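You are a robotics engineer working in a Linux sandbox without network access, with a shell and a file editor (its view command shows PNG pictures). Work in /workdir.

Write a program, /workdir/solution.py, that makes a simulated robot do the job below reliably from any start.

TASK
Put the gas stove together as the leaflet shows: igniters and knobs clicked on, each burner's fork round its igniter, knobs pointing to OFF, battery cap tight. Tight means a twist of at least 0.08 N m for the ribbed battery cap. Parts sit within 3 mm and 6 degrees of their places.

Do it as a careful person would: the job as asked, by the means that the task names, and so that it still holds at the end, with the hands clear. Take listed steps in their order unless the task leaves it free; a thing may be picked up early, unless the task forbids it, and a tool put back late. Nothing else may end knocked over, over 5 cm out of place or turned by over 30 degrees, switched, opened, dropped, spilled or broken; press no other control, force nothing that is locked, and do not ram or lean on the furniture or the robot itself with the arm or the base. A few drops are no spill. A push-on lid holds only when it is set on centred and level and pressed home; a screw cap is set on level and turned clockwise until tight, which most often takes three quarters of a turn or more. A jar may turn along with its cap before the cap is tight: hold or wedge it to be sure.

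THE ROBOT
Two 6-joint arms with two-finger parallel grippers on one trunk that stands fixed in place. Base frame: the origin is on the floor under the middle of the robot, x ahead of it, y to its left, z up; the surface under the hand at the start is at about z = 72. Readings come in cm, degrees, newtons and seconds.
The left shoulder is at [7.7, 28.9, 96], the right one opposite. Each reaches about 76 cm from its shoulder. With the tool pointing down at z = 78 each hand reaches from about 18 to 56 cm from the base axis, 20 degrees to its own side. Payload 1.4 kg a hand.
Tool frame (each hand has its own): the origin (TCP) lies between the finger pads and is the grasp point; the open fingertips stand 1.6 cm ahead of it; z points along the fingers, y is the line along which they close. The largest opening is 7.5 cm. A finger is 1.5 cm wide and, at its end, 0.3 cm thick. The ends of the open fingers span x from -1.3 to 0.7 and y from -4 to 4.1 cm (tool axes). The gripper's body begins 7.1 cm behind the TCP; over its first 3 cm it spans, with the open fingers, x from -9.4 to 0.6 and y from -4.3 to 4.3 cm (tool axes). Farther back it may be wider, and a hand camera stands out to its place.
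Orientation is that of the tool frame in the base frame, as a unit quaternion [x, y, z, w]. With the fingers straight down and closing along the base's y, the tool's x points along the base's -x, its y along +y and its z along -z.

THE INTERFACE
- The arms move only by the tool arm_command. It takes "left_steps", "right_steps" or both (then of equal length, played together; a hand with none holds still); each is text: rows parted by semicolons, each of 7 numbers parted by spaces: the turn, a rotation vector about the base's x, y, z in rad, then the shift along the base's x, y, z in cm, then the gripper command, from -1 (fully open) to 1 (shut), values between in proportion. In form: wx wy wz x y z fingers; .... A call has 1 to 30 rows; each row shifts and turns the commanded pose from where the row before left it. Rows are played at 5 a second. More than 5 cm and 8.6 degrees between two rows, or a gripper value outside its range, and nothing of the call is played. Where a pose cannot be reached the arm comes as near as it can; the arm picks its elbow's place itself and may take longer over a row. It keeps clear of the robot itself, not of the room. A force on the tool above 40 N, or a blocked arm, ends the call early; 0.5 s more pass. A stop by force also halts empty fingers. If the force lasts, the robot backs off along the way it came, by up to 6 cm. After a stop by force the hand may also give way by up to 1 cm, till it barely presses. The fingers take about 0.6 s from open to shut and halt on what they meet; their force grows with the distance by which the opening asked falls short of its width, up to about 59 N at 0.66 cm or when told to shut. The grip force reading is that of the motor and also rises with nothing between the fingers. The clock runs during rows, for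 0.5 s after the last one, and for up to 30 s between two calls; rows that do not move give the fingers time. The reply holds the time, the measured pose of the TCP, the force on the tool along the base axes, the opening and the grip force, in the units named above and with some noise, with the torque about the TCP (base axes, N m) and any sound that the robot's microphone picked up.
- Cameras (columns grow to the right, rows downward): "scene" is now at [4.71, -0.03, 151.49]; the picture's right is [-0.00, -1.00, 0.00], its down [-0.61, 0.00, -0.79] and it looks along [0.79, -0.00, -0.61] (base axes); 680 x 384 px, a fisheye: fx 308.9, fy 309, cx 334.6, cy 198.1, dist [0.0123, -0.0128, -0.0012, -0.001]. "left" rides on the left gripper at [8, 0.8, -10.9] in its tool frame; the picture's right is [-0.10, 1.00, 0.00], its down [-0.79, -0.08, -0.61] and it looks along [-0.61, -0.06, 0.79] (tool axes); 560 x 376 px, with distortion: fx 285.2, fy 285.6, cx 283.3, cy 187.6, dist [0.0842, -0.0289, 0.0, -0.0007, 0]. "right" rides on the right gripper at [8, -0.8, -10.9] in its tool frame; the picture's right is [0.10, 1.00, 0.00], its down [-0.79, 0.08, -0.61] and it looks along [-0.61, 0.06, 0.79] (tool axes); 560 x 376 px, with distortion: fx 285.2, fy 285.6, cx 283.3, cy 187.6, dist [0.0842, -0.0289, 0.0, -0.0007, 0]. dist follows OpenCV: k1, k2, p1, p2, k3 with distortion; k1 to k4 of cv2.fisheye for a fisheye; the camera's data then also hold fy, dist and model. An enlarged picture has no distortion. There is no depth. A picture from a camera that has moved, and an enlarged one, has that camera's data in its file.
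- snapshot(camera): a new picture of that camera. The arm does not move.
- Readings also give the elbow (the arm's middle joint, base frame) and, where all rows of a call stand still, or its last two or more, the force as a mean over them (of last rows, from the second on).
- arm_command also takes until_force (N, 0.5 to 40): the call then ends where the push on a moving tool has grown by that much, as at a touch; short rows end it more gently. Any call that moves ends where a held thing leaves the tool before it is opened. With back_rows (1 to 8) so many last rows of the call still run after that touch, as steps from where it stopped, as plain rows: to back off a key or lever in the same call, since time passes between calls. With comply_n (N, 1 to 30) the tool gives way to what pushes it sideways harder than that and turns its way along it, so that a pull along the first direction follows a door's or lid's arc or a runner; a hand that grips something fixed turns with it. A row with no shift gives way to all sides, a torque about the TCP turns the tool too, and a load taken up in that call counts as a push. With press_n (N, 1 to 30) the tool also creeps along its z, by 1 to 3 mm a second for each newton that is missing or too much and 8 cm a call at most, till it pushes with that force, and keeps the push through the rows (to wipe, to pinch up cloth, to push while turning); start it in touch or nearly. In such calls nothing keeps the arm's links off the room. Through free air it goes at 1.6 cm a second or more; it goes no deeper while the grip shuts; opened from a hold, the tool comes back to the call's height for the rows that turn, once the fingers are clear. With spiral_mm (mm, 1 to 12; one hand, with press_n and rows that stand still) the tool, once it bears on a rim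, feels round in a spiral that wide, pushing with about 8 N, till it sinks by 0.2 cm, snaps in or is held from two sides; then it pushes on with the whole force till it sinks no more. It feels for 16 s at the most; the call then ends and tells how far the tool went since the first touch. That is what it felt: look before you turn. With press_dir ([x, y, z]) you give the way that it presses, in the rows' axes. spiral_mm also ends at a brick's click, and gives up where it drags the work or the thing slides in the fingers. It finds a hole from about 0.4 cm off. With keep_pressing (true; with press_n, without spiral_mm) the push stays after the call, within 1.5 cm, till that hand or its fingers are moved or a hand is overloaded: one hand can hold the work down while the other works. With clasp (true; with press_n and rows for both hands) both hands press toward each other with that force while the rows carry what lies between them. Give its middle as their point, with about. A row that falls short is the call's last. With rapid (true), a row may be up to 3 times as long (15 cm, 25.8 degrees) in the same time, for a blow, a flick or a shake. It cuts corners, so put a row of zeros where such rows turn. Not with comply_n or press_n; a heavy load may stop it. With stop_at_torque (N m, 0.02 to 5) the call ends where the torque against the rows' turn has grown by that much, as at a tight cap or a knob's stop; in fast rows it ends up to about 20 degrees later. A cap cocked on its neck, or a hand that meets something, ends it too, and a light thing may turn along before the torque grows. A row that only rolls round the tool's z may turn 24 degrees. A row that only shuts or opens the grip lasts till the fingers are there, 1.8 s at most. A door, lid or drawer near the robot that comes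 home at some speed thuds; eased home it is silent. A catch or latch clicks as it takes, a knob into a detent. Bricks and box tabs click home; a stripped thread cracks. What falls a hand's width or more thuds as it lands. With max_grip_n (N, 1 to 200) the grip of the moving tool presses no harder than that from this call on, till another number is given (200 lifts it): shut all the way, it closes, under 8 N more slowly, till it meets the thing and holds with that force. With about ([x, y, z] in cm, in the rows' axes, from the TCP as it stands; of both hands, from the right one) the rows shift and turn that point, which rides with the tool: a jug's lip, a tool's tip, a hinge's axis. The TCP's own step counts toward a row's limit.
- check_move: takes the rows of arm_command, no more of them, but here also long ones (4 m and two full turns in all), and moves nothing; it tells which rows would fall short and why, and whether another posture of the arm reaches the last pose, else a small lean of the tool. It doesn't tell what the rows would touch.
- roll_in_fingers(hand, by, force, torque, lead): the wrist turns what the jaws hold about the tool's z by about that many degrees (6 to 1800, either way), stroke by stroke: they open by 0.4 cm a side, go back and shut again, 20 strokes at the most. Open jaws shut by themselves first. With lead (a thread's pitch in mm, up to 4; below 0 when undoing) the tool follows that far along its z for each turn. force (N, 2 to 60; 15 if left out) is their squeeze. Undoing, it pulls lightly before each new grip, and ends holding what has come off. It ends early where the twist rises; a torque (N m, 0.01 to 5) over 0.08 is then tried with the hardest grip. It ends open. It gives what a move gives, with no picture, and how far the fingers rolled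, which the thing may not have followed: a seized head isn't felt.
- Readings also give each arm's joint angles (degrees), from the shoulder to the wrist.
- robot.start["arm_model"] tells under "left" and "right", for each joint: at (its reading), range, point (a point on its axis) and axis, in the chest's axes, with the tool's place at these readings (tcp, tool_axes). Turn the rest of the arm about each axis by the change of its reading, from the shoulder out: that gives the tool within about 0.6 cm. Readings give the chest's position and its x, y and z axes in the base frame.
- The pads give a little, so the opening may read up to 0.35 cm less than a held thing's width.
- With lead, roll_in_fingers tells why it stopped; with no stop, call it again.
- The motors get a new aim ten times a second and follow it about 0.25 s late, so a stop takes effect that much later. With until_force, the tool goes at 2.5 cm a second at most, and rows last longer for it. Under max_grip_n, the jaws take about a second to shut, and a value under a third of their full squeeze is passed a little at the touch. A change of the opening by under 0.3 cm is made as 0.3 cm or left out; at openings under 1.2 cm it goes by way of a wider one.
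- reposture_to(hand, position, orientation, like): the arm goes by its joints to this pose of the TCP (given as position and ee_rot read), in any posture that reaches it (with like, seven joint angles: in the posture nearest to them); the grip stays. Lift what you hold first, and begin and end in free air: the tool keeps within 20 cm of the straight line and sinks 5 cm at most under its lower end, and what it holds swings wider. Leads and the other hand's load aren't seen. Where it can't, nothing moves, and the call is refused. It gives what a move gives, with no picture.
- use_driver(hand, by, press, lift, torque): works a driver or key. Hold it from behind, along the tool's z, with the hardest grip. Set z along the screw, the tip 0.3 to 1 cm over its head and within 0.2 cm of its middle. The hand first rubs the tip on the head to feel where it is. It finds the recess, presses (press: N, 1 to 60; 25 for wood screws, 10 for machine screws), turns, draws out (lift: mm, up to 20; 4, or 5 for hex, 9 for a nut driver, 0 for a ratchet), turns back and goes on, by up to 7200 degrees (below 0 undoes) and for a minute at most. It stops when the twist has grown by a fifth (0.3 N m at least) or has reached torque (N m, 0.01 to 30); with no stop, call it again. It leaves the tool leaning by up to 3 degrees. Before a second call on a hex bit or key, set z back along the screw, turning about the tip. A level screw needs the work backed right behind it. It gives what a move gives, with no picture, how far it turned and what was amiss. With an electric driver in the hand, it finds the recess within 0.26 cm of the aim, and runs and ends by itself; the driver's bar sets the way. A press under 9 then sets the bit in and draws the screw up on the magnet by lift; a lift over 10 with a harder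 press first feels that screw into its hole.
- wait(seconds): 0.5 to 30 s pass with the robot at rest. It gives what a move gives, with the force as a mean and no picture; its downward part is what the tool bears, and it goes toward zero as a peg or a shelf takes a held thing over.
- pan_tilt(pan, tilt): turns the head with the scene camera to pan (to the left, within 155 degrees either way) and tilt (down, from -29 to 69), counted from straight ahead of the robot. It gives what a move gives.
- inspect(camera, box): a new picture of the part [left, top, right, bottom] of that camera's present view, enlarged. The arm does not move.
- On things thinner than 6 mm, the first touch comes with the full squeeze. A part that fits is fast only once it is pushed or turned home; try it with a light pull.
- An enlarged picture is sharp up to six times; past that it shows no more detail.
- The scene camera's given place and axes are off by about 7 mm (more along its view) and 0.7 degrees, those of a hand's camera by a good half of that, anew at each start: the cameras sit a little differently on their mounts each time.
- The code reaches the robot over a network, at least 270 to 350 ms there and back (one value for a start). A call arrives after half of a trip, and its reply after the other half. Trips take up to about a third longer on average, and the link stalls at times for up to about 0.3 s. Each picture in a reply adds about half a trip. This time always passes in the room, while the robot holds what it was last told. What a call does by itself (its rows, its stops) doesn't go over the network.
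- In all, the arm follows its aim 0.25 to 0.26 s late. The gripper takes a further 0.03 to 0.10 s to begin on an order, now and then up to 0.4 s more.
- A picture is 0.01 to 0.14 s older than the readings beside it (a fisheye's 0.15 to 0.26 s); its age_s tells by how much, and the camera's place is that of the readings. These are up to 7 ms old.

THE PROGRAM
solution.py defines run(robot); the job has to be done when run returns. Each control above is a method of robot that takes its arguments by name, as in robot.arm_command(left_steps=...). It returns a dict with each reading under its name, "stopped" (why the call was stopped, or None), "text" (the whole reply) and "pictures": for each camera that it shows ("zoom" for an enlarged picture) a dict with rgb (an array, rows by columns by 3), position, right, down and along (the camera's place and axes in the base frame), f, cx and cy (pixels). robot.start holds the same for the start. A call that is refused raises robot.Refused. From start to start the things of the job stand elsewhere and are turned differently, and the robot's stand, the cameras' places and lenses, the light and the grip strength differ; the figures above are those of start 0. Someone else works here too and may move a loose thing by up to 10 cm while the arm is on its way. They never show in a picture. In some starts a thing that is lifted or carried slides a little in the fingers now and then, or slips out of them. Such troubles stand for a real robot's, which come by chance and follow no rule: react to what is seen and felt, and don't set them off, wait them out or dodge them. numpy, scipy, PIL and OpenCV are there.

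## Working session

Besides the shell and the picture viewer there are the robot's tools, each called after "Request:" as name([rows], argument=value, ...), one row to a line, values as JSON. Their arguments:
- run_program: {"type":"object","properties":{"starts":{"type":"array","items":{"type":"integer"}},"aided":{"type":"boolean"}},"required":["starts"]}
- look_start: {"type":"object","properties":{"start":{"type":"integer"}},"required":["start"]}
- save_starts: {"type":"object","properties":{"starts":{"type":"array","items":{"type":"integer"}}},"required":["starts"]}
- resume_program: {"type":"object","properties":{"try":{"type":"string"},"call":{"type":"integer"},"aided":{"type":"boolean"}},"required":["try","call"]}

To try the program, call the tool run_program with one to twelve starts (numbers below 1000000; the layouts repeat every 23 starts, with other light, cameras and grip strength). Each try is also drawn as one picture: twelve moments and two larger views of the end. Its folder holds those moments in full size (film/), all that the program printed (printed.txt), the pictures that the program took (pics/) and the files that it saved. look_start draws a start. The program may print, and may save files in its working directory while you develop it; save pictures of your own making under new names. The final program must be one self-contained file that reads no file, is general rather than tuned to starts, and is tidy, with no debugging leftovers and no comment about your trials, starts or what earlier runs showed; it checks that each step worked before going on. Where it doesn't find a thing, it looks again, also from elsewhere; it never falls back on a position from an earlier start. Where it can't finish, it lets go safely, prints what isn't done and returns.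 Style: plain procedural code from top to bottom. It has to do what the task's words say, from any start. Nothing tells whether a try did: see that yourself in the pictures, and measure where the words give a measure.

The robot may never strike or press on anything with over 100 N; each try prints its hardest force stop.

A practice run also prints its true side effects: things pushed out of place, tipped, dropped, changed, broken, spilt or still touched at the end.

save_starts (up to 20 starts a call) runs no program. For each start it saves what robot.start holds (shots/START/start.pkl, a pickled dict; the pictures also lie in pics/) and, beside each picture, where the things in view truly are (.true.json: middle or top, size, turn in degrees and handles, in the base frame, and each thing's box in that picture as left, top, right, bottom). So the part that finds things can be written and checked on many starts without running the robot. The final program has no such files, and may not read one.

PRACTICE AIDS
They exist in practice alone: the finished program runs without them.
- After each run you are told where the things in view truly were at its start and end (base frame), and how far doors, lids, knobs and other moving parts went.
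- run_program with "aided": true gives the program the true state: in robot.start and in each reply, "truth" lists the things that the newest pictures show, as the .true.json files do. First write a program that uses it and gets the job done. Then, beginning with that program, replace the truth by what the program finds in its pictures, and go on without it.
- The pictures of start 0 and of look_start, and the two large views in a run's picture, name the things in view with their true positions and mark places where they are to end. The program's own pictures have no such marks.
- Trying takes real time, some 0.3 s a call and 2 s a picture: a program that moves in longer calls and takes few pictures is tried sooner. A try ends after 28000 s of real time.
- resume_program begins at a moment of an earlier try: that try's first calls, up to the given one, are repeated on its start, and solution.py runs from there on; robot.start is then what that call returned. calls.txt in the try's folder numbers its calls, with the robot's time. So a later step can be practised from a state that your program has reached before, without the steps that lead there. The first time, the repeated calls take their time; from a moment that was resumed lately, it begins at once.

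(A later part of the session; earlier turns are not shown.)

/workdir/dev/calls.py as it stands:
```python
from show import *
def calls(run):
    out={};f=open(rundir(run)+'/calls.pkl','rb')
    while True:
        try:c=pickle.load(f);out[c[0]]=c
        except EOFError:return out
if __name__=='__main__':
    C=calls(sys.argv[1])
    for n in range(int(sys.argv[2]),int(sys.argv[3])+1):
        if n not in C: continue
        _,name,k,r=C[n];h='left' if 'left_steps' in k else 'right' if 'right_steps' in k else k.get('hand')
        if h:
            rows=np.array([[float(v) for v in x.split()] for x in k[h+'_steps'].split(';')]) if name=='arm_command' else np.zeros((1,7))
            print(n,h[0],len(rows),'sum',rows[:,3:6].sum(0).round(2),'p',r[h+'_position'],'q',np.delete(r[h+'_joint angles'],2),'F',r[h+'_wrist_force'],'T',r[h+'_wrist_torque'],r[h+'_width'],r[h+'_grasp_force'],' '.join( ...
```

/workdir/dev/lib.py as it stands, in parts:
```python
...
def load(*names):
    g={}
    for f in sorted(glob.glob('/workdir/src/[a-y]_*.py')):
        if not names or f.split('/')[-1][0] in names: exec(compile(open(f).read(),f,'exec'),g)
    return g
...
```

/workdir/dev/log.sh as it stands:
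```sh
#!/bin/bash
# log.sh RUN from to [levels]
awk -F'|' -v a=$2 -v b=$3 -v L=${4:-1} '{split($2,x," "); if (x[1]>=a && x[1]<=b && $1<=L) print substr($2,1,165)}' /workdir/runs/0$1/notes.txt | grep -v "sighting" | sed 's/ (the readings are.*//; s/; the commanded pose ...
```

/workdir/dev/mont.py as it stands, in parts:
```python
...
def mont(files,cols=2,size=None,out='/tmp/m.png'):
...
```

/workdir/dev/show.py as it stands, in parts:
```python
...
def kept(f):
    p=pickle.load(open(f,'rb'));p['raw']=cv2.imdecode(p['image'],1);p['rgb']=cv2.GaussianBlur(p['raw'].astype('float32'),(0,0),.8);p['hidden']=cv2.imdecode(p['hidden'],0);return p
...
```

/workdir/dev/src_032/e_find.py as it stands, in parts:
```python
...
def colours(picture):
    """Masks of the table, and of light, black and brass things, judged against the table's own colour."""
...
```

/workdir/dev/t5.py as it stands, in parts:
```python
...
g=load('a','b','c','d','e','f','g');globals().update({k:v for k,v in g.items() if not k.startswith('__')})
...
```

View /workdir/runs/032_start8/film.png

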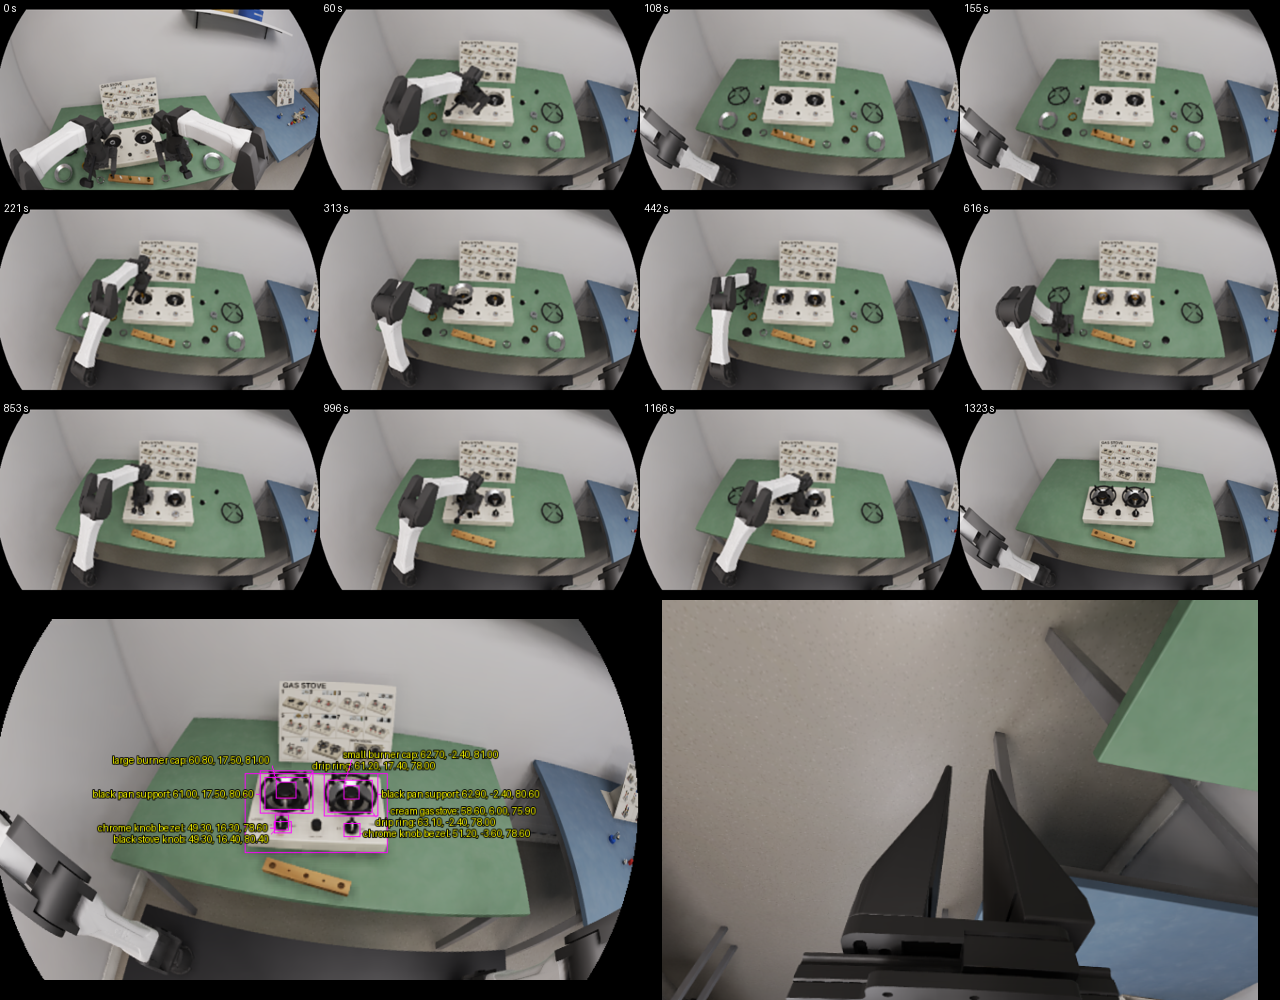

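```bash
cd /workdir/dev; python calls.py 32_start6 501 538 | cut -c1-250; python show.py 32_start6 3 440 502 504 508 525 528 538
```

```text
501 r 17 sum [ 23.15 -24.55  -8.42] p [75.27, -28.75, 77.25] q [ 2.8 78.9 39.6  7.1 99.9 10.2] F [-2.6, -0.8, 1.2] T [-0.04, 0.08, -0.04] 5.22 0.0 
503 r 5 sum [ 0.83  0.7  -2.2 ] p [77.03, -28.23, 76.88] q [  3.1  87.1  25.4  10.4 100.1  10.3] F [2.2, -1.0, 1.0] T [-0.02, 0.15, 0.11] 5.22 0.1 
505 r 3 sum [ 0.89 -0.38  2.57] p [76.65, -28.18, 75.26] q [ 3.1 89.2 23.9 11.1 99.7 10.3] F [-1.3, -0.6, -0.1] T [0.04, -0.09, 0.03] 5.22 0.0 
506 r 4 sum [-1.33  0.02 -4.57] p [76.42, -28.22, 74.41] q [ 3.1 92.2 18.8 14.2 99.6 10.3] F [-0.3, -0.6, 2.0] T [0.03, -0.06, 0.0] 5.22 0.2 
507 r 1 sum [0. 0. 0.] p [75.99, -28.23, 72.78] q [ 3.1 94.  18.2 14.3 99.7 10.3] F [4.4, -1.1, 1.4] T [0.11, 0.7, 0.0] 0.0 23.4 
508 r 2 sum [0. 0. 0.] p [76.0, -28.23, 72.79] q [ 3.1 94.  18.2 14.2 99.7 10.3] F [3.0, 0.1, 1.7] T [0.1, 0.67, 0.02] 0.0 23.5 
510 r 4 sum [ 0.17 -0.01  0.54] p [77.65, -28.15, 77.29] q [ 3.1 92.3 14.6 14.8 99.7 10.3] F [-11.5, 1.4, 14.3] T [0.13, -0.15, 0.12] 1.2 0.1 
511 r 1 sum [0. 0. 0.] p [79.12, -28.07, 82.09] q [ 3.1 89.2 14.1 13.1 99.7 10.3] F [-2.7, 0.1, 6.0] T [0.06, 0.02, 0.08] 1.19 0.1 
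512 r 4 sum [-2.11  0.31  1.62] p [80.34, -27.78, 89.55] q [ 3.3 90.8  0.3 17.3 99.9 10.7] F [9.5, 0.9, 7.6] T [-0.03, -0.15, 0.05] 1.22 0.6 
513 r 1 sum [0. 0. 0.] p [80.82, -27.8, 90.45] q [ 3.3 89.5  2.5 14.4 99.9 10.9] F [5.6, 1.2, 0.2] T [0.0, -0.33, 0.0] 1.2 0.0 
514 r 4 sum [0.06 0.   4.54] p [79.34, -27.9, 87.67] q [ 3.2 84.8 12.  17.7 99.9 10.9] F [-1.2, -1.2, -1.6] T [-0.04, 0.12, -0.01] 1.2 0.0 stops so far: 1 stopped in row 4 (right hand): the arm was blocked; the commanded pose is now the measured one
515 r 1 sum [0. 0. 0.] p [78.77, -27.97, 85.2] q [ 3.2 86.2 12.5 18.4 99.9 10.9] F [-1.1, -0.1, -2.3] T [-0.02, 0.1, 0.03] 1.2 0.1 stops so far: 1
516 r 7 sum [ -3.58  -0.26 -12.53] p [75.03, -28.24, 73.5] q [ 3.2 87.2 29.3 12.  99.9 10. ] F [10.5, 0.2, -3.2] T [0.01, 0.1, -0.03] 5.21 0.0 stops so far: 1
518 r 4 sum [0.23 0.01 0.58] p [75.36, -28.25, 73.89] q [ 3.2 88.4 26.1 13.5 99.9  9.9] F [8.5, 0.8, -3.4] T [0.02, 0.02, -0.02] 6.4 0.1 stops so far: 1
519 r 1 sum [0. 0. 0.] p [75.26, -28.28, 73.73] q [  3.2  88.3  26.5  13.4 100.    9.9] F [5.6, 0.8, -1.5] T [0.0, 0.08, 0.01] 6.4 0.1 stops so far: 1
520 r 4 sum [-1.77  0.34  2.02] p [74.23, -28.16, 76.14] q [ 3.3 76.5 46.9  2.6 99.9  9.7] F [5.7, 1.0, -2.0] T [-0.06, 0.01, -0.01] 6.4 0.1 stops so far: 1
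521 r 1 sum [0. 0. 0.] p [73.62, -28.29, 75.27] q [ 3.3 76.7 47.4  3.7 99.8  9.6] F [-4.5, -0.6, -0.3] T [0.0, 0.03, 0.0] 6.4 0.0 stops so far: 1
522 r 4 sum [0.19 0.01 4.48] p [74.02, -28.24, 78.42] q [ 3.2 73.8 46.1  7.3 99.9  9.6] F [-1.4, -0.4, -1.3] T [0.01, -0.08, 0.01] 6.4 0.1 stops so far: 1
523 r 1 sum [0. 0. 0.] p [73.83, -28.29, 78.32] q [ 3.2 73.6 46.5  7.5 99.9  9.6] F [1.6, 0.0, -0.2] T [-0.01, 0.09, 0.0] 6.4 0.0 stops so far: 1
524 r 5 sum [ 1.66  0.17 -2.66] p [76.45, -28.17, 78.08] q [ 3.1 84.3 27.1 13.3 99.8 10.4] F [3.2, 0.4, 1.1] T [-0.08, 0.05, 0.02] 5.21 0.1 stops so far: 1
526 r 5 sum [ 0.84 -0.4  -2.18] p [77.28, -28.3, 76.39] q [ 3.1 88.7 23.7  9.7 99.8  9.7] F [0.4, 0.1, 1.9] T [0.0, 0.07, -0.06] 5.21 0.1 stops so far: 1
529 r 3 sum [0.73 0.16 2.84] p [77.52, -28.26, 76.32] q [ 3.1 89.  24.1  8.  99.9  9.8] F [0.4, 0.0, -1.5] T [0.0, -0.11, -0.02] 5.21 0.0 stops so far: 1
530 r 3 sum [ 0.27  0.06 -0.07] p [77.83, -28.27, 76.74] q [  3.1  88.1  25.9   5.7 100.    9.8] F [-1.8, 0.2, -0.3] T [0.0, -0.11, -0.01] 5.21 0.0 stops so far: 1
531 r 3 sum [ 0.31 -0.01  0.42] p [78.12, -28.35, 77.44] q [  3.1  86.4  29.1   2.5 100.5   9.8] F [-2.4, -0.4, 1.0] T [-0.04, -0.08, 0.0] 5.21 0.1 stops so far: 1
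532 r 3 sum [ 0.29 -0.08  0.7 ] p [78.23, -28.33, 77.82] q [  3.2  85.   32.   -0.3 100.6   9.8] F [-2.2, 0.0, -0.1] T [0.01, -0.11, -0.01] 5.21 0.0 stops so far: 1
533 r 3 sum [0.11 0.02 0.38] p [78.61, -28.3, 78.5] q [  3.2  84.3  33.6  -3.2 100.7   9.8] F [0.6, 0.7, -1.0] T [0.0, -0.07, 0.02] 5.21 0.1 stops so far: 1
534 r 3 sum [0.38 0.03 0.68] p [78.99, -28.29, 79.09] q [  3.2  84.2  33.9  -5.  100.8   9.8] F [1.9, 0.4, -1.2] T [0.0, -0.07, 0.02] 5.21 0.0 stops so far: 1
535 r 3 sum [0.38 0.01 0.59] p [79.42, -28.34, 79.74] q [  3.2  84.3  33.7  -6.7 101.1   9.8] F [1.7, 0.0, 0.1] T [0.03, -0.07, 0.01] 5.21 0.1 stops so far: 1
536 r 3 sum [ 0.42 -0.05  0.65] p [79.71, -28.39, 80.31] q [  3.2  84.2  33.9  -8.3 101.3   9.8] F [1.8, -0.3, -1.0] T [0.0, -0.1, -0.05] 5.21 0.0 stops so far: 1
537 r 3 sum [ 0.29 -0.05  0.57] p [80.04, -28.46, 80.82] q [  3.2  84.5  33.3  -9.4 101.6   9.8] F [1.0, 0.1, 0.2] T [0.0, -0.1, -0.02] 5.21 0.1 stops so far: 1
538 r 5 sum [-2.53 -0.22 -9.37] p [78.85, -28.51, 76.37] q [  3.3  87.6  33.9  -9.3 101.7   9.7] F [-11.6, 0.1, 10.6] T [0.29, 1.38, 0.05] 5.21 0.1 stops so far: 1
```

View /tmp/m.png

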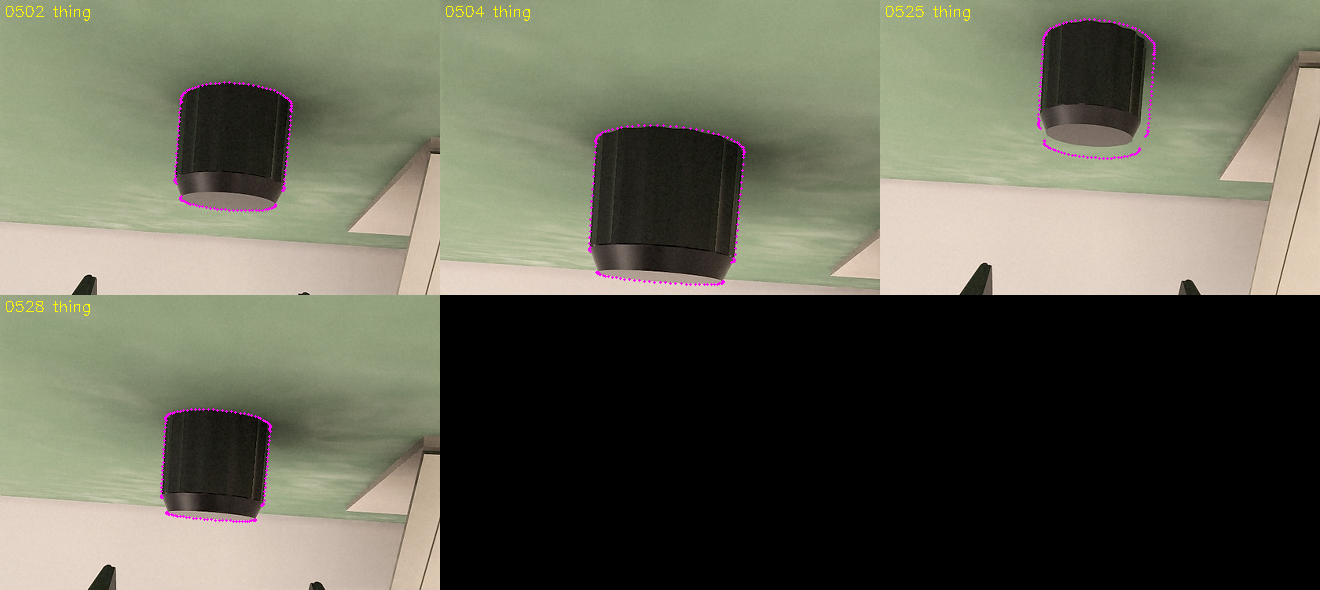

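```bash
cd /workdir/dev; cat mklay.py | head -30; python - <<'E'
import json,glob,numpy as np,pickle
for s in range(20):
    seen={}
    for f in glob.glob(f'/workdir/shots/{s}/pics/*.true.json'):
        d=json.load(open(f));d=d['things'] if isinstance(d,dict) else d
        for t in d: seen[(t['name'],round(t['centre'][0]),round(t['centre'][1]))]=t
    st=[t for t in seen.values() if 'gas stove' in t['name']]
    out=[]
    for t in seen.values():
        c=np.array(t['centre'][:2]);r=min(np.linalg.norm(c-(6,30)),np.linalg.norm(c-(6,-30)))
        if r>58 or 'battery cap' in t['name'] or 'knob' == t['name'][-4:]: out.append('%s(%.0f,%.0f)r%.1f'%(t['name'].split()[-1],*c,r))
    print(s,st and (st[0]['centre'][:2],st[0]['yaw']),len(seen),' '.join(out))
L=pickle.load(open('layouts.pkl','rb'))
for s,(S,th) in L.items():
    print(s,' '.join('%s(%.0f,%.0f)r%.1f'%(t['kind'].split()[-1],*t['pose'][:2,3],min(np.linalg.norm(t['pose'][:2,3]-(6,30)),np.linalg.norm(t['pose'][:2,3]-(6,-30)))) for t in th if t['kind'] in('knob','battery cap')))
E
```

```text
from lib import *
import makers
g=load('a','b','c','d','e');globals().update({k:v for k,v in g.items() if not k.startswith('__')})
g['note']=lambda *a,level=0:0
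out={}
for s in (0,1,2,3,4,5,6,7,8,10):
    ps,S,L=makers.survey_pics(s);w=read_picture(rawpic(f'011_start{s}',4));m,T=find_stove(w);T2,q,_=fit_pose(ps[1],SHAPES['stove'],T,spread(.8,.8,3,1.2,1.2,1))
    S=upright([*T2[:2,3],72],yaw_of(T2));E=S@inverse(T2)
    for p in ps:p['pose']=E@p['pose']
    th=find_things(ps,ON_TABLE,table_grid(S[:3,3],70,.45))
    for rack in [t['pose'] for t in th if t['kind']=='rack']: th+=[dict(kind=k,pose=rack@frame((x,0,z))) for k,x,z in IN_RACK]
    out[s]=(S,th);pickle.dump(out,open('layouts.pkl','wb'))
0 ([61.2, 4.7], -85.0) 16 stove(61,5)r60.7 support(63,52)r60.9 support(65,-43)r60.4
1 ([62.5, 2.9], -91.0) 16 stove(62,3)r62.7 support(64,51)r62.0
2 ([56.4, 20.7], -85.0) 16 support(64,66)r67.8
3 ([57.3, 2.6], -92.0) 16 stove(57,3)r58.2 support(62,52)r59.9
4 ([62.4, 6.0], -92.0) 16 stove(62,6)r61.3 support(62,50)r59.7
5 ([61.5, 2.7], -90.0) 16 stove(62,3)r61.9 support(65,51)r62.6
6 ([61.1, 4.7], -95.0) 16 stove(61,5)r60.6 support(62,50)r59.6
7 ([58.7, 2.0], -92.0) 16 stove(59,2)r59.7 support(69,50)r65.7
8 ([58.6, 6.0], -85.0) 16 support(62,51)r59.3
9 ([61.2, 6.1], -83.0) 16 stove(61,6)r60.2 support(63,52)r60.9
10 ([41.3, 38.2], -94.0) 16 support(46,86)r69.4
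11 ([59.9, 4.4], -82.0) 16 stove(60,4)r59.7 support(62,50)r59.2
12 ([62.9, 6.0], -97.0) 16 stove(63,6)r61.8 support(66,50)r63.4
13 ([62.5, 6.3], -91.0) 16 stove(62,6)r61.3 support(62,53)r60.7
14 ([60.1, 5.0], -99.0) 16 stove(60,5)r59.6 support(63,50)r60.9
15 ([58.7, 5.1], -90.0) 16 stove(59,5)r58.3 support(69,50)r66.1
16 ([60.9, 5.6], -100.0) 16 stove(61,6)r60.1 support(68,53)r66.1
17 ([58.2, 7.0], -86.0) 16 support(62,49)r59.6
18 ([57.2, 3.3], -91.0) 16 support(64,54)r62.2
19 ([62.8, 6.0], -87.0) 16 stove(63,6)r61.7 support(63,51)r60.5
0 cap(78,-32)r72.0 knob(70,37)r64.6 knob(68,-29)r62.5
1 cap(65,-25)r59.6 knob(65,33)r59.1 knob(75,-23)r69.7
2 cap(77,-18)r72.3 knob(66,47)r62.2 knob(63,-13)r59.8
3 cap(77,-35)r71.5 knob(72,37)r66.4 knob(69,-24)r63.2
4 cap(77,-26)r70.8 knob(71,38)r65.5 knob(67,-24)r61.2
5 knob(70,-24)r64.4 cap(76,-36)r70.3 knob(75,28)r68.9
6 cap(77,-29)r71.3 knob(69,-25)r63.2 knob(68,33)r62.4
7 cap(74,-28)r68.5 knob(69,29)r62.8
8 cap(77,-32)r71.4 knob(66,-21)r60.7 knob(71,37)r65.6
10 cap(63,3)r62.8 knob(57,65)r62.0 knob(56,7)r55.0
```

```bash
cd /workdir/dev; ./log.sh 32_start2 480 640 1 | grep -v "stove 0"; python show.py 32_start2 4 340 483 485 486 487 495 497 498 499 507 509 519 528
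```

```text
480 seated knob 0.87 [0.04,-0.38,1.04,-0.02,-0.01,0.02]
480    truth 
480 ==  16 knob 1 t 1282
480 plan knob True 121.03 right 30.00
484 thing knob 0.46 [-0.21,-0.16,-0.71,0.09,-0.26,0.01] 0.02
486 thing knob 0.43 [0.01,0.08,-0.07,0.01,-0.01,-0.05] -0.03
487 thing knob 0.38 [0.06,-0.47,0.32,0.88,0.02,0.47] 0.48
487 SETBACK the knob is not seen well
494 plan knob True 121.47 right 30.00
496 thing knob 0.53 [-0.03,0.22,-0.86,-0.02,-0.,-0.01] 0.00
498 thing knob 0.44 [0.04,0.11,-0.08,0.02,0.17,-0.08] -0.08
499 thing knob 0.37 [0.01,-0.51,0.04,0.85,0.2,0.49] 0.48
499 SETBACK the knob is not seen well
506 plan knob True 122.05 right 30.00
508 thing knob 0.47 [-0.1,-0.3,0.37,0.04,0.01,0.02] 0.02
510 thing knob 0.46 [-0.02,0.26,-0.3,-0.,0.13,-0.09] -0.07
511 down [0.04,-0.01,0.3,-0.19,0.03,-0.08] [-6.,-2.,4.5]
513 gripped 3.47 [0.18,0.01,0.24,-0.17,-0.,0.1] gap -0.08
519 ==  fetched t 1372
519 plan knob False 14.55 left 5.00
524 thing knob 0.54 [-0.34,-0.2,-173.8,-0.1,0.45,-0.] 6.20
524 plan knob True 16.33 left 0.00
526 thing knob 0.55 [-0.77,-0.53,-178.03,-0.11,-0.58,-0.01] 6.18
526 plan knob False 15.01 left 5.00
528 thing knob 0.53 [-0.79,-0.49,-176.18,0.14,0.78,0.02] 6.21
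528 plan knob True 21.23 left 0.00
530 thing knob 0.57 [0.16,0.24,3.42,0.15,0.74,-0.] 6.20
532 thing knob 0.53 [-0.9,0.03,-179.62,-0.,0.01,-0.05] 6.15
542 down [-5.34,8.33,166.07,-0.46,-0.35,0.67] [2.,-0.4,8.1]
544 gripped 3.56 [-0.13,9.56,166.21,-0.41,0.07,-0.] gap 0.54
550 ==  fetched t 1556
550 plan knob False 12.10 left 5.00
552 thing knob 0.54 [0.27,-0.29,178.11,-0.26,0.45,-0.01] 6.19
552 plan knob True 42.88 left 0.00
554 thing knob 0.59 [0.33,-0.31,176.5,0.13,0.35,-0.01] 6.17
554 plan knob False 11.60 left 5.00
556 thing knob 0.54 [0.33,-0.21,176.68,-0.26,-0.59,-0.01] 6.17
556 plan knob True 47.88 left 0.00
558 thing knob 0.57 [0.04,-0.03,-2.98,-0.24,-0.62,0.01] 6.17
560 thing knob 0.51 [0.77,-0.29,179.55,-0.04,-0.05,-0.06] 6.12
570 down [4.34,-0.27,-169.75,0.17,0.42,0.49] [-3.5,1.,8.]
572 gripped 3.41 [-1.12,3.89,-169.67,-0.19,0.01,0.01] gap 0.41
578 ==  fetched t 1667
578 plan knob False 12.75 left 5.00
580 thing knob 0.51 [-0.14,-0.1,-178.85,-0.37,-0.37,-0.03] 6.17
580 plan knob True 14.92 left 0.00
582 thing knob 0.55 [0.1,-0.07,2.54,-0.26,0.36,-0.03] 6.14
584 thing knob 0.55 [0.28,0.2,179.54,0.02,0.05,-0.04] 6.10
594 down [-0.21,2.96,-170.83,-0.32,0.49,0.35] [1.9,1.2,6.5]
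596 gripped 3.35 [-3.29,0.38,-170.83,0.71,-0.27,-0.] gap 0.31
598 ASTRAY [0.04,-0.43,1.04,-0.83,-0.06,-6.07]
605 ==  fetched t 1766
605 plan knob False 10.57 left 5.00
607 thing knob 0.55 [-0.15,0.19,-178.12,-0.3,0.33,-0.02] 6.18
607 == FAILED knob 1
608 ==  17 battery cap 0 t 1775
608 plan pan support True 14.19 right 0.00
611 thing pan support 0.98 [-0.08,0.4,-0.06,-0.01,-0.21,-0.17] -0.14
613 thing pan support 0.98 [-0.07,-0.02,0.01,0.,-0.01,-0.02] -0.16
614 down [0.3,-0.28,-0.02,0.07,0.04,0.13] [-3.9,-0.5,1.5]
616 gripped 0.56 [0.05,0.3,-0.02,0.08,-0.02,0.12] gap 0.14
622 ==  fetched t 1808
622 plan battery cap True 100.88 right 58.00
624 thing battery cap 0.88 [0.14,-0.18,-0.,0.04,0.29,-0.06] -0.05
626 thing battery cap 0.92 [-0.03,-0.21,-0.,-0.01,-0.,0.04] -0.01
628 down [-0.,1.11,0.2,-0.09,-0.15,-0.41] [-6.3,-0.4,2.5]
630 gripped 2.88 [0.31,-1.08,-0.2,-0.43,0.19,-0.16] gap -0.45
636 ==  fetched t 1844
636 plan battery cap False 4.90 left 0.00
```

View /tmp/m.png

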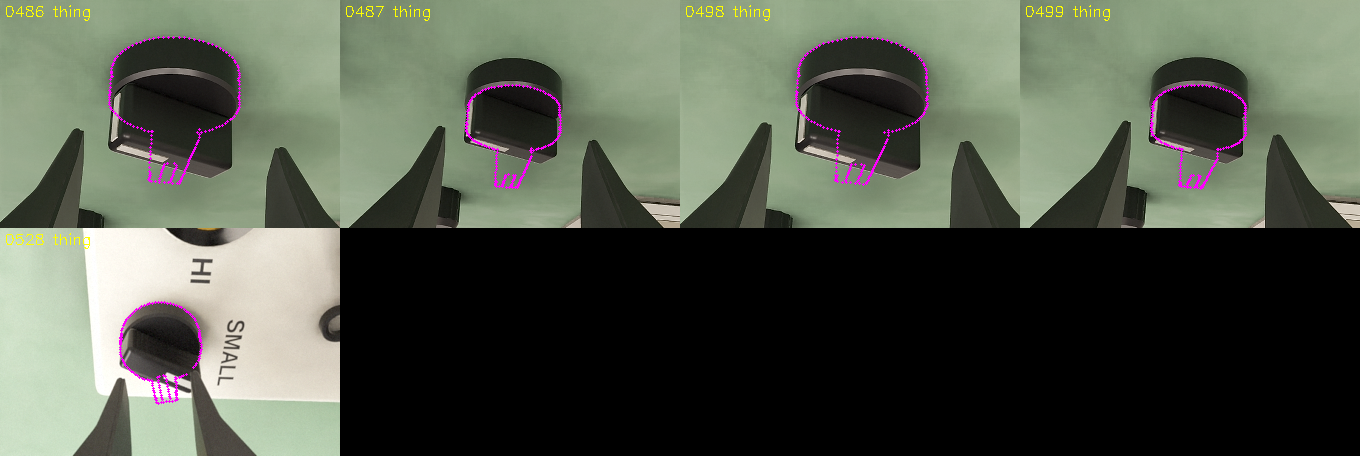

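```bash
cd /workdir/dev; grep "SETBACK\|== \|STOP\|ASTRAY\|plan " ../runs/032_start10/notes.txt | cut -d'|' -f2 | cut -c1-130 | uniq | head -120
```

```text
52 ==  0 igniter -1 t 220
73 SETBACK no igniter is to be seen
94 SETBACK no igniter is to be seen
115 SETBACK no igniter is to be seen
115 == FAILED igniter -1
116 ==  1 igniter 1 t 399
136 SETBACK no igniter is to be seen
157 SETBACK no igniter is to be seen
178 SETBACK no igniter is to be seen
178 == FAILED igniter 1
179 ==  2 mixer tube -1 t 572
199 SETBACK no mixer tube is to be seen
220 SETBACK no mixer tube is to be seen
241 SETBACK no mixer tube is to be seen
241 == FAILED mixer tube -1
242 ==  3 mixer tube 1 t 744
262 SETBACK no mixer tube is to be seen
283 SETBACK no mixer tube is to be seen
304 SETBACK no mixer tube is to be seen
304 == FAILED mixer tube 1
305 ==  4 drip ring -1 t 897
305 plan drip ring False 37.91 left 52.00
326 ==  5 drip ring 1 t 949
326 plan drip ring False 35.33 right 52.00
329 plan drip ring False 34.60 right 52.00
352 ==  6 large burner head -1 t 1026
352 plan large burner head False 25.54 left 20.00
388 SETBACK the large burner head does not sit right
392 STOP stopped in row 4 (left hand): the held thing left the tool; the commanded pose is now the measured one
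392 SETBACK stopped in row 4 (left hand): the held thing left the tool; the commanded pose is now the measured one
399 plan large burner head False 25.49 left 20.00
402 SETBACK the large burner head is not where it was
430 SETBACK no large burner head is to be seen
451 SETBACK no large burner head is to be seen
472 SETBACK no large burner head is to be seen
472 == FAILED large burner head -1
473 ==  7 small burner head 1 t 1359
473 plan small burner head False 14.61 left 5.00
496 ==  8 large flame ring -1 t 1416
496 plan large flame ring False 1.73 left 0.00
570 SETBACK the large flame ring does not go into its place
641 SETBACK the large flame ring does not go into its place
711 SETBACK the large flame ring does not go into its place
780 SETBACK the large flame ring does not go into its place
848 SETBACK the large flame ring does not go into its place
922 SETBACK the large flame ring does not go into its place
957 SETBACK the large flame ring does not sit right
964 plan large flame ring False 1.42 left 0.00
967 SETBACK the large flame ring is not where it was
995 SETBACK no large flame ring is to be seen
1016 SETBACK no large flame ring is to be seen
1037 SETBACK no large flame ring is to be seen
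1037 == FAILED large flame ring -1
1038 ==  9 small flame ring 1 t 3005
1038 plan small flame ring False 2.65 left 0.00
1067 ==  10 large burner cap -1 t 3064
1067 plan large burner cap False 1.63 left 0.00
1089 ==  11 small burner cap 1 t 3118
1089 plan small burner cap False 19.86 left 17.00
1119 SETBACK the small burner cap does not sit right
1129 SETBACK the small burner cap has slid in the fingers
1136 plan small burner cap False 31.95 left 23.00
1143 STOP stopped in row 4 (left hand): the force on the tool passed its limit at 40 N (the readings are from after the stop); the
1143 SETBACK stopped in row 4 (left hand): the force on the tool passed its limit at 40 N (the readings are from after the stop); 
1150 plan small burner cap False 31.98 left 23.00
1158 STOP stopped in row 6 (left hand): the held thing left the tool; the commanded pose is now the measured one
1158 SETBACK stopped in row 6 (left hand): the held thing left the tool; the commanded pose is now the measured one
1165 plan small burner cap False 32.01 left 23.00
1200 SETBACK the small burner cap does not sit right
1225 ==  12 bezel -1 t 3416
1225 plan bezel False 1.52 left 0.00
1251 ==  13 bezel 1 t 3476
1272 SETBACK no bezel is to be seen
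1293 SETBACK no bezel is to be seen
1314 SETBACK no bezel is to be seen
1314 == FAILED bezel 1
1315 ==  14 battery 0 t 3697
1335 SETBACK no battery is to be seen
1356 SETBACK no battery is to be seen
1377 SETBACK no battery is to be seen
1377 == FAILED battery 0
1378 ==  15 knob -1 t 3901
1378 plan knob True 67.06 left 35.00
1391 ==  fetched t 3933
1391 plan knob False 8.03 left 0.00
1417 ==  16 knob 1 t 4019
1438 plan knob True 46.18 left 25.00
1453 ==  fetched t 4136
1453 plan knob False 5.12 left 0.00
1480 ==  17 battery cap 0 t 4213
1480 plan battery cap False 56.00 left 35.00
1495 SETBACK the battery cap has slid in the fingers
1502 plan battery cap False 56.00 left 35.00
1517 SETBACK the battery cap has slid in the fingers
1524 plan battery cap False 46.69 left 30.00
1641 STOP stopped in row 6 (left hand): the torque grew by the amount asked; the commanded pose is now the measured one
1650 STOP stopped in row 5 (left hand): the torque grew by the amount asked; the commanded pose is now the measured one
1656 ==  18 pan support -1 t 4898
1656 plan pan support False 67.06 left 48.00
1676 ==  19 pan support 1 t 4949
1676 plan pan support False 11.97 left 5.00
1701 ==  end t 5012
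```

View /workdir/runs/032_start10/film.png

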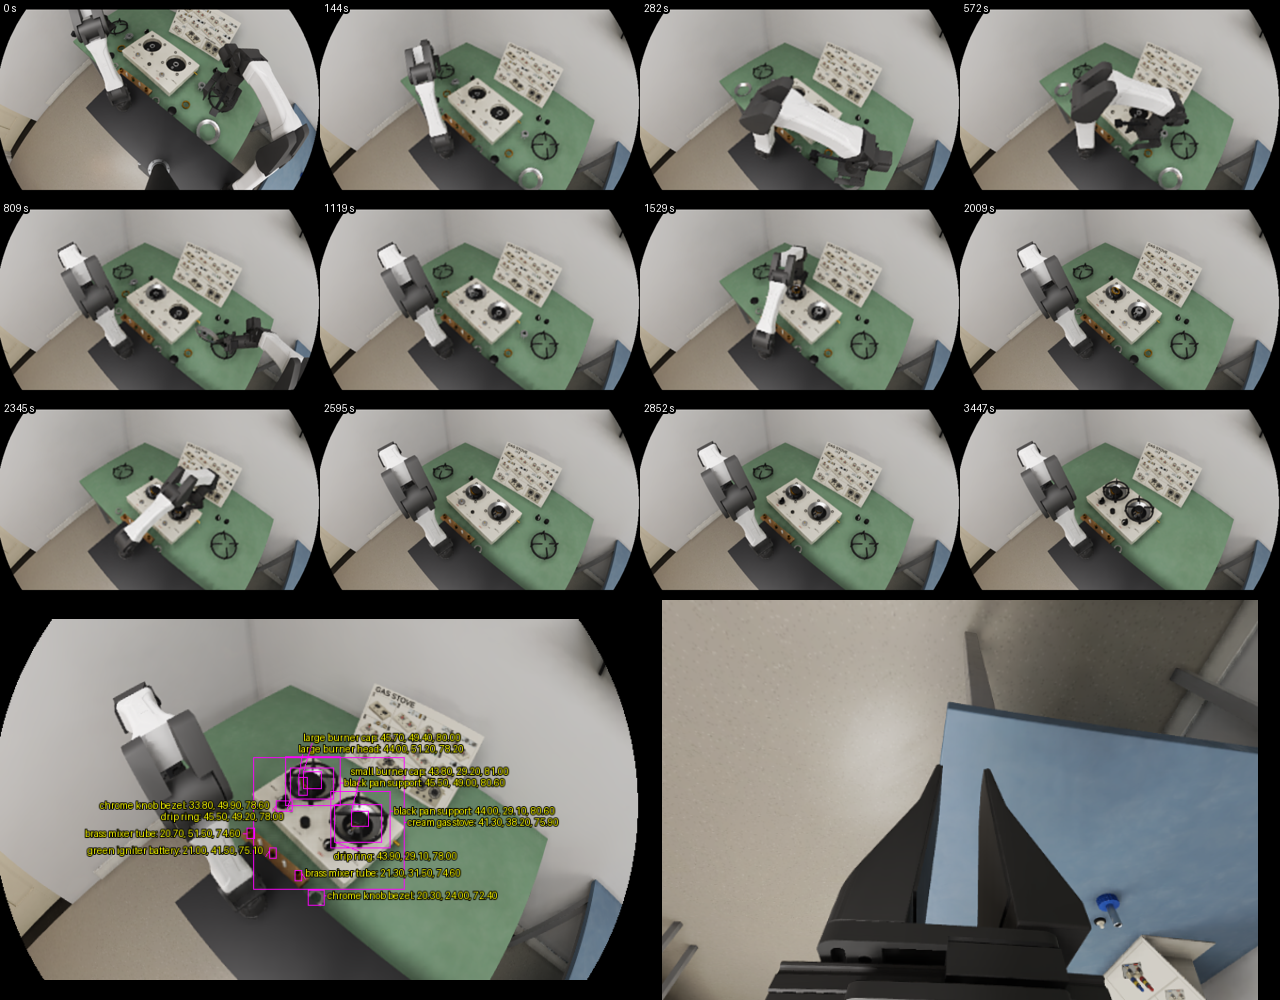

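```bash
cd /workdir/dev; ./log.sh 32_start10 0 52 1 | grep -v "^[0-9]* calibrate" | head -40;  grep sighting ../runs/032_start10/notes.txt | grep "rack\|bezel" | head -20; ls ../runs/032_start10/k00[0-5]*; python show.py 32_start10 3 450 12 38 40 42 44 46 48 50 52
```

```text
0 fingers left 0.94 [0.05,0.26,-0.21,-0.19,-0.37,-0.]
0 fingers right 0.96 [-0.17,0.23,0.13,-0.03,-0.13,-0.15]
13 scene 0.99 [0.49,-0.66,-4.3,0.84,-0.25,1.64]
13 lost ['rack', 'drip ring', 'drip ring', 'bezel', 'knob', 'large flame ring', 'large burner cap']
25 errors [0.1,-1.32,-0.37,1.99,-0.35,0.74,-0.12,0.63,0.64,2.46,1.72,2.64,-0.09,-0.03,-0.06,0.04,0.,-0.04,0.67,-0.16,0.53]
35 errors [-1.09,-0.79,0.88,2.14,-0.37,0.38,-0.02,0.27,0.19,1.29,-0.37,1.94,-0.05,0.13,0.04,0.01,0.,-0.01,0.3,-0.17,0.37]
39 lost ['rack', 'drip ring', 'drip ring', 'bezel', 'knob', 'large flame ring', 'large burner cap']
41 lost ['rack', 'drip ring', 'drip ring', 'bezel', 'knob', 'large flame ring', 'large burner cap']
43 lost ['rack', 'drip ring', 'bezel', 'knob']
45 lost ['rack', 'drip ring', 'bezel', 'knob']
47 lost ['rack', 'drip ring', 'bezel', 'knob']
49 lost ['rack', 'bezel', 'knob']
52 lost ['rack', 'bezel', 'knob']
52 ==  0 igniter -1 t 220
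2|13 sighting bezel 1.53 [21.83,59.1,71.99] -0.71 True
2|13 sighting bezel 1.48 [21.83,59.1,72.] 5.74 False
2|13 sighting bezel 0.88 [46.1,9.93,72.] -2.54 False
2|89 sighting bezel 1.09 [20.71,24.16,72.] 0.90 True
2|215 sighting bezel 1.09 [20.72,24.19,72.] -3.51 True
2|257 sighting bezel 1.06 [20.68,24.19,72.] 0.36 True
2|1267 sighting bezel 1.04 [20.71,24.17,72.01] -7.70 True
2|1330 sighting bezel 1.06 [20.72,24.14,72.] 0.87 True
../runs/032_start10/k0013_1.pkl
../runs/032_start10/k0013_2.pkl
../runs/032_start10/k0013_3.pkl
../runs/032_start10/k0015_4.pkl
../runs/032_start10/k0017_5.pkl
../runs/032_start10/k0019_6.pkl
../runs/032_start10/k0021_7.pkl
../runs/032_start10/k0023_8.pkl
../runs/032_start10/k0025_9.pkl
../runs/032_start10/k0029_10.pkl
../runs/032_start10/k0031_11.pkl
../runs/032_start10/k0033_12.pkl
../runs/032_start10/k0035_13.pkl
../runs/032_start10/k0039_14.pkl
../runs/032_start10/k0041_15.pkl
../runs/032_start10/k0043_16.pkl
../runs/032_start10/k0045_17.pkl
../runs/032_start10/k0047_18.pkl
../runs/032_start10/k0049_19.pkl
../runs/032_start10/k0052_20.pkl
../runs/032_start10/k0058_21.pkl
../runs/032_start10/k0058_22.pkl
../runs/032_start10/k0058_23.pkl
```

View /tmp/m.png

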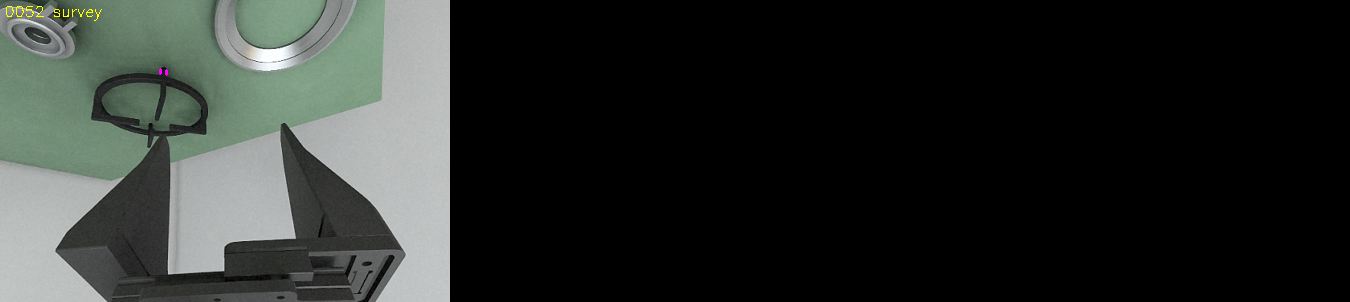

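```bash
cd /workdir/dev; python show.py 32_start10 3 450 13:rh 39:rh 41:rh 43:rh 45:rh 47:rh 49:rh
```

```text
(no output)
```

View /tmp/m.png

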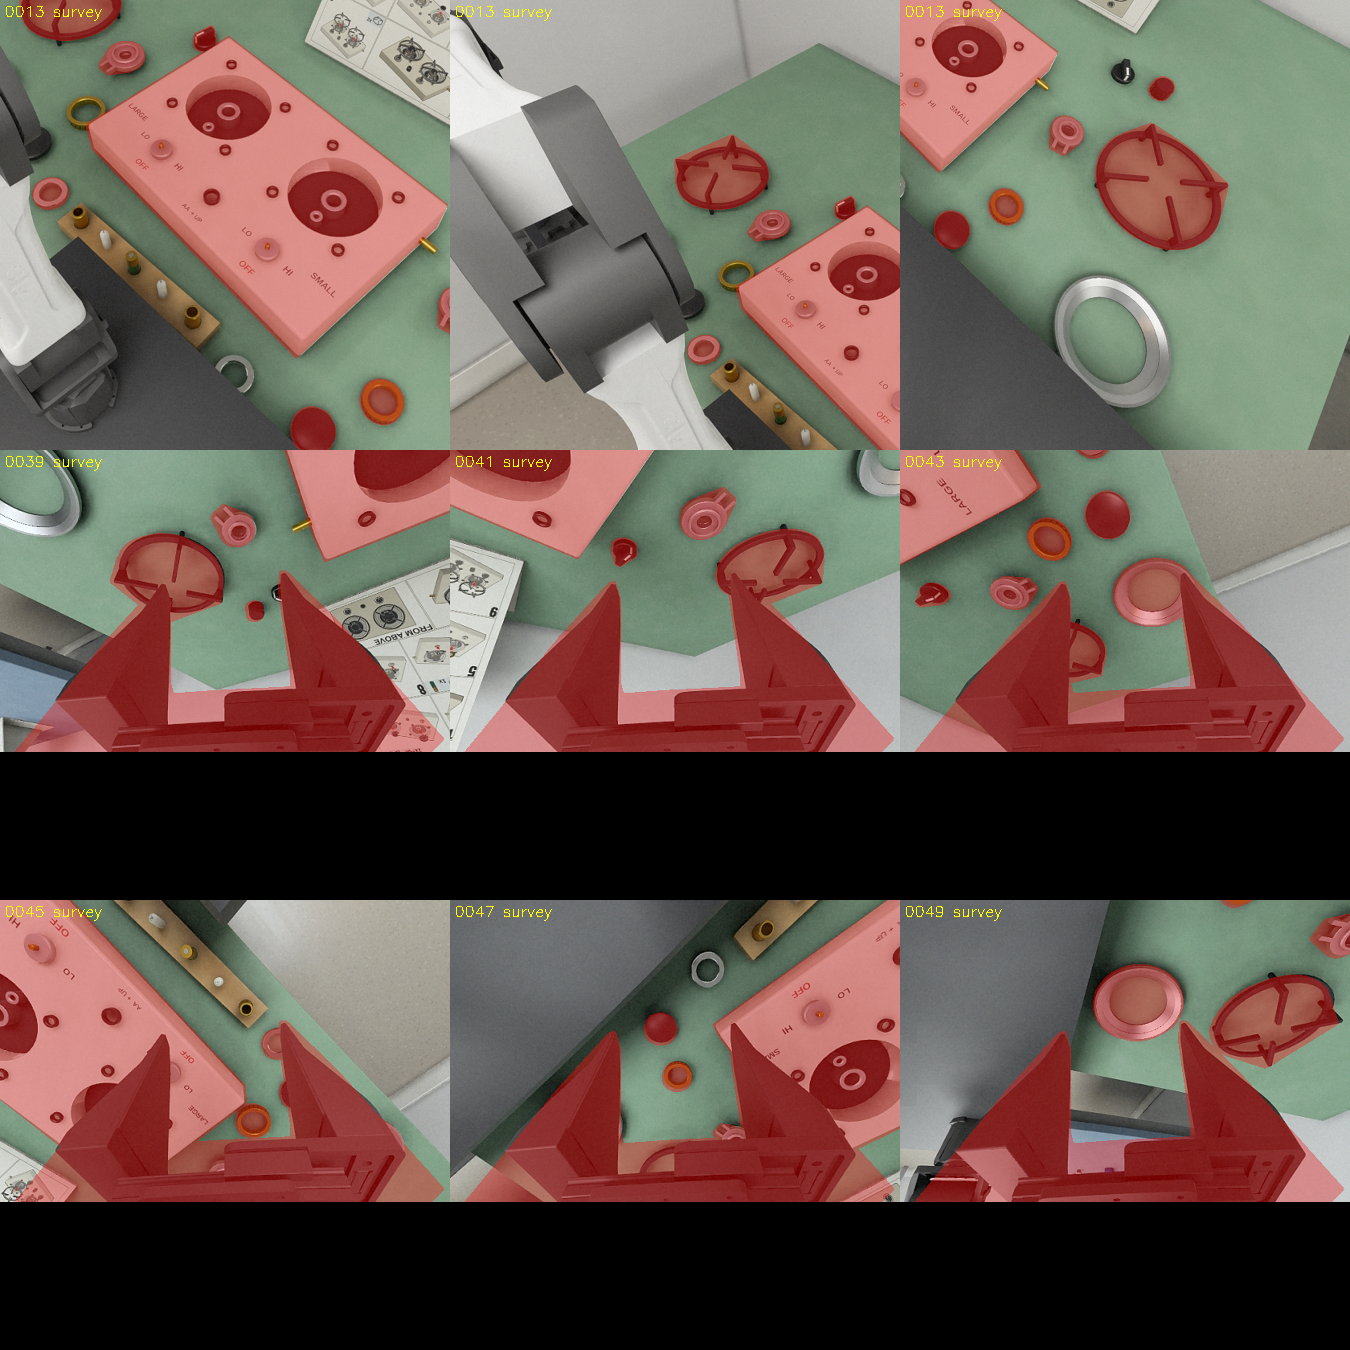

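```bash
cd /workdir/dev; cat t5.py; grep sighting ../runs/032_start10/notes.txt | awk -F'[| ]' '$2<=52' | cut -c3-100 | head -70; python - <<'E'
from show import *
globals().update({k:v for k,v in g.items() if not k.startswith('__')})
ims=[]
for f in ['k0013_1','k0013_3','k0045_17','k0047_18']:
    p=kept('/workdir/runs/032_start10/'+f+'.pkl');c=colours(p);im=np.zeros(p['raw'].shape,'uint8')
    for k,v in dict(table=(0,140,0),black=(30,30,30),brass=(0,160,255),light=(255,255,255)).items(): im[c[k]]=v
    ims.append(cv2.resize(im,None,fx=340/im.shape[1],fy=340/im.shape[1]))
mont(ims,4)
E
```

```text
from lib import *
import makers
g=load('a','b','c','d','e','f','g');globals().update({k:v for k,v in g.items() if not k.startswith('__')})
N=[];LAY={}
g['note']=lambda *a,level=0:N.append(a);g['keep']=lambda *a:0
for s in map(int,sys.argv[1:]):
    ps,S,L=makers.survey_pics(s);t=time.time();w=read_picture(rawpic(f'011_start{s}',4));T=find_stove(w);T2,q,_=fit_pose(ps[1],SHAPES['stove'],T,spread(.8,.8,3,1.2,1.2,1))
    S=upright([*T2[:2,3],72],yaw_of(T2));E=S@inverse(T2)
    for p in ps:p['pose']=E@p['pose']
    N.clear();job=dict(stove=S,things=[],lost=list(ON_TABLE),slots=IN_RACK);spot_lost(job,ps,table_grid(S[:3,3],70,.45));t=time.time()-t;th=job['things'];N.pop();LAY[s]=(S,th)
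    print(s,'lost',job['lost'],'t',round(t,1),'other',sorted([(round(float(a[2]),2),a[1],a[3][:2].round().tolist()) for a in N if all(length(a[3]-x['pose'][:3,3])>2.5 or x['kind']!=a[1] for x in th)])[-2:],'lowest',sorted((round(float(a[2]),2),a[1]) for a in N if a[5] and a[2]>1.1)[:3],'heads',[round(wrap(yaw_of(x['pose'])-yaw_of(S))) for x in th if x['kind'].endswith('head')],flush=True)
old=pickle.load(open('layouts.pkl','rb'));old.update(LAY);pickle.dump(old,open('layouts.pkl','wb'))
13 sighting pan support 1.90 [46.82,-3.85,72.] 83.79 True
13 sighting pan support 1.82 [47.,86.22,72.02] -9.66 True
13 sighting small flame ring 1.68 [30.25,9.97,72.] -7.70 True
13 sighting small flame ring 1.62 [30.25,9.97,72.] 3.19 False
13 sighting small burner head 1.57 [45.27,9.83,72.] -80.03 True
13 sighting bezel 1.53 [21.83,59.1,71.99] -0.71 True
13 sighting small burner cap 1.53 [22.54,13.49,72.] 0.02 True
13 sighting bezel 1.48 [21.83,59.1,72.] 5.74 False
13 sighting large burner head 1.46 [45.28,70.36,72.] -93.00 True
13 sighting large burner head 1.40 [45.25,70.35,72.] -93.10 False
13 sighting small burner cap 1.30 [22.53,13.49,72.] 1.81 False
13 sighting small burner head 1.30 [21.42,58.,72.] -135.19 False
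13 sighting small burner head 1.29 [21.43,57.99,72.] -135.33 False
13 sighting small burner cap 1.28 [62.92,3.63,72.] 1.01 False
13 sighting small burner cap 1.13 [57.44,64.23,71.98] 8.00 False
13 sighting small burner cap 1.13 [61.45,9.31,72.02] 12.33 False
13 sighting large burner head 1.06 [45.29,9.95,72.] -78.07 False
13 sighting small burner cap 1.03 [25.97,66.92,72.03] -8.58 False
13 sighting large burner cap 1.00 [21.89,13.45,71.98] 3.46 False
13 sighting small burner cap 0.98 [25.82,66.81,72.02] -7.07 False
13 sighting large burner cap 0.90 [61.04,10.,71.97] 2.59 True
13 sighting bezel 0.88 [46.1,9.93,72.] -2.54 False
13 sighting small burner cap 0.87 [57.44,64.23,71.95] -13.09 False
13 sighting small burner head 0.86 [69.23,50.76,72.] -17.31 False
13 sighting large burner cap 0.86 [22.02,13.95,72.] 2.56 False
13 sighting large burner head 0.82 [70.22,50.58,71.99] -25.46 False
13 sighting large burner head 0.81 [21.,57.67,71.99] -146.63 False
13 sighting large burner head 0.80 [71.72,14.04,72.01] -163.80 False
13 sighting small burner head 0.77 [70.59,13.43,71.98] -152.80 False
13 sighting large burner cap 0.75 [62.74,4.32,72.] -0.06 True
13 sighting small burner head 0.73 [73.47,108.51,72.01] 69.23 False
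13 sighting small burner head 0.69 [45.05,70.26,71.99] -95.34 False
13 sighting large burner head 0.65 [21.19,57.72,71.99] -89.58 False
13 sighting small burner head 0.55 [91.78,-13.31,71.97] -176.44 False
13 sighting small burner head 0.54 [78.39,108.54,71.99] 71.61 False
13 sighting large burner head 0.49 [84.16,108.57,72.01] 73.52 False
13 sighting large burner head 0.49 [92.74,-11.8,72.] -156.25 False
13 sighting battery cap 1.95 [62.64,2.88,71.99] 3.60 True
13 sighting knob 1.81 [57.33,64.88,71.98] -100.58 True
13 sighting knob 1.67 [57.35,64.9,71.97] -101.73 False
13 sighting battery cap 1.18 [57.11,64.36,71.97] 0.02 False
13 sighting battery cap 1.15 [57.1,64.36,71.97] 0.13 False
13 sighting battery cap 0.94 [26.11,67.05,72.01] -5.03 False
13 sighting battery cap 0.92 [26.11,66.98,72.03] -6.36 False
13 sighting battery cap 0.85 [61.14,9.22,71.98] 9.11 False
13 sighting knob 0.39 [63.26,3.06,71.97] 1.44 False
13 sighting knob 0.31 [61.39,8.86,71.99] 168.76 True
43 sighting drip ring 1.25 [25.02,82.51,71.99] 1.87 True
43 sighting large burner cap 1.78 [24.93,67.49,72.04] -5.61 True
43 sighting large flame ring 1.50 [34.18,66.41,72.] 9.23 True
49 sighting drip ring 1.19 [26.39,-8.27,71.97] -1.11 True
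```

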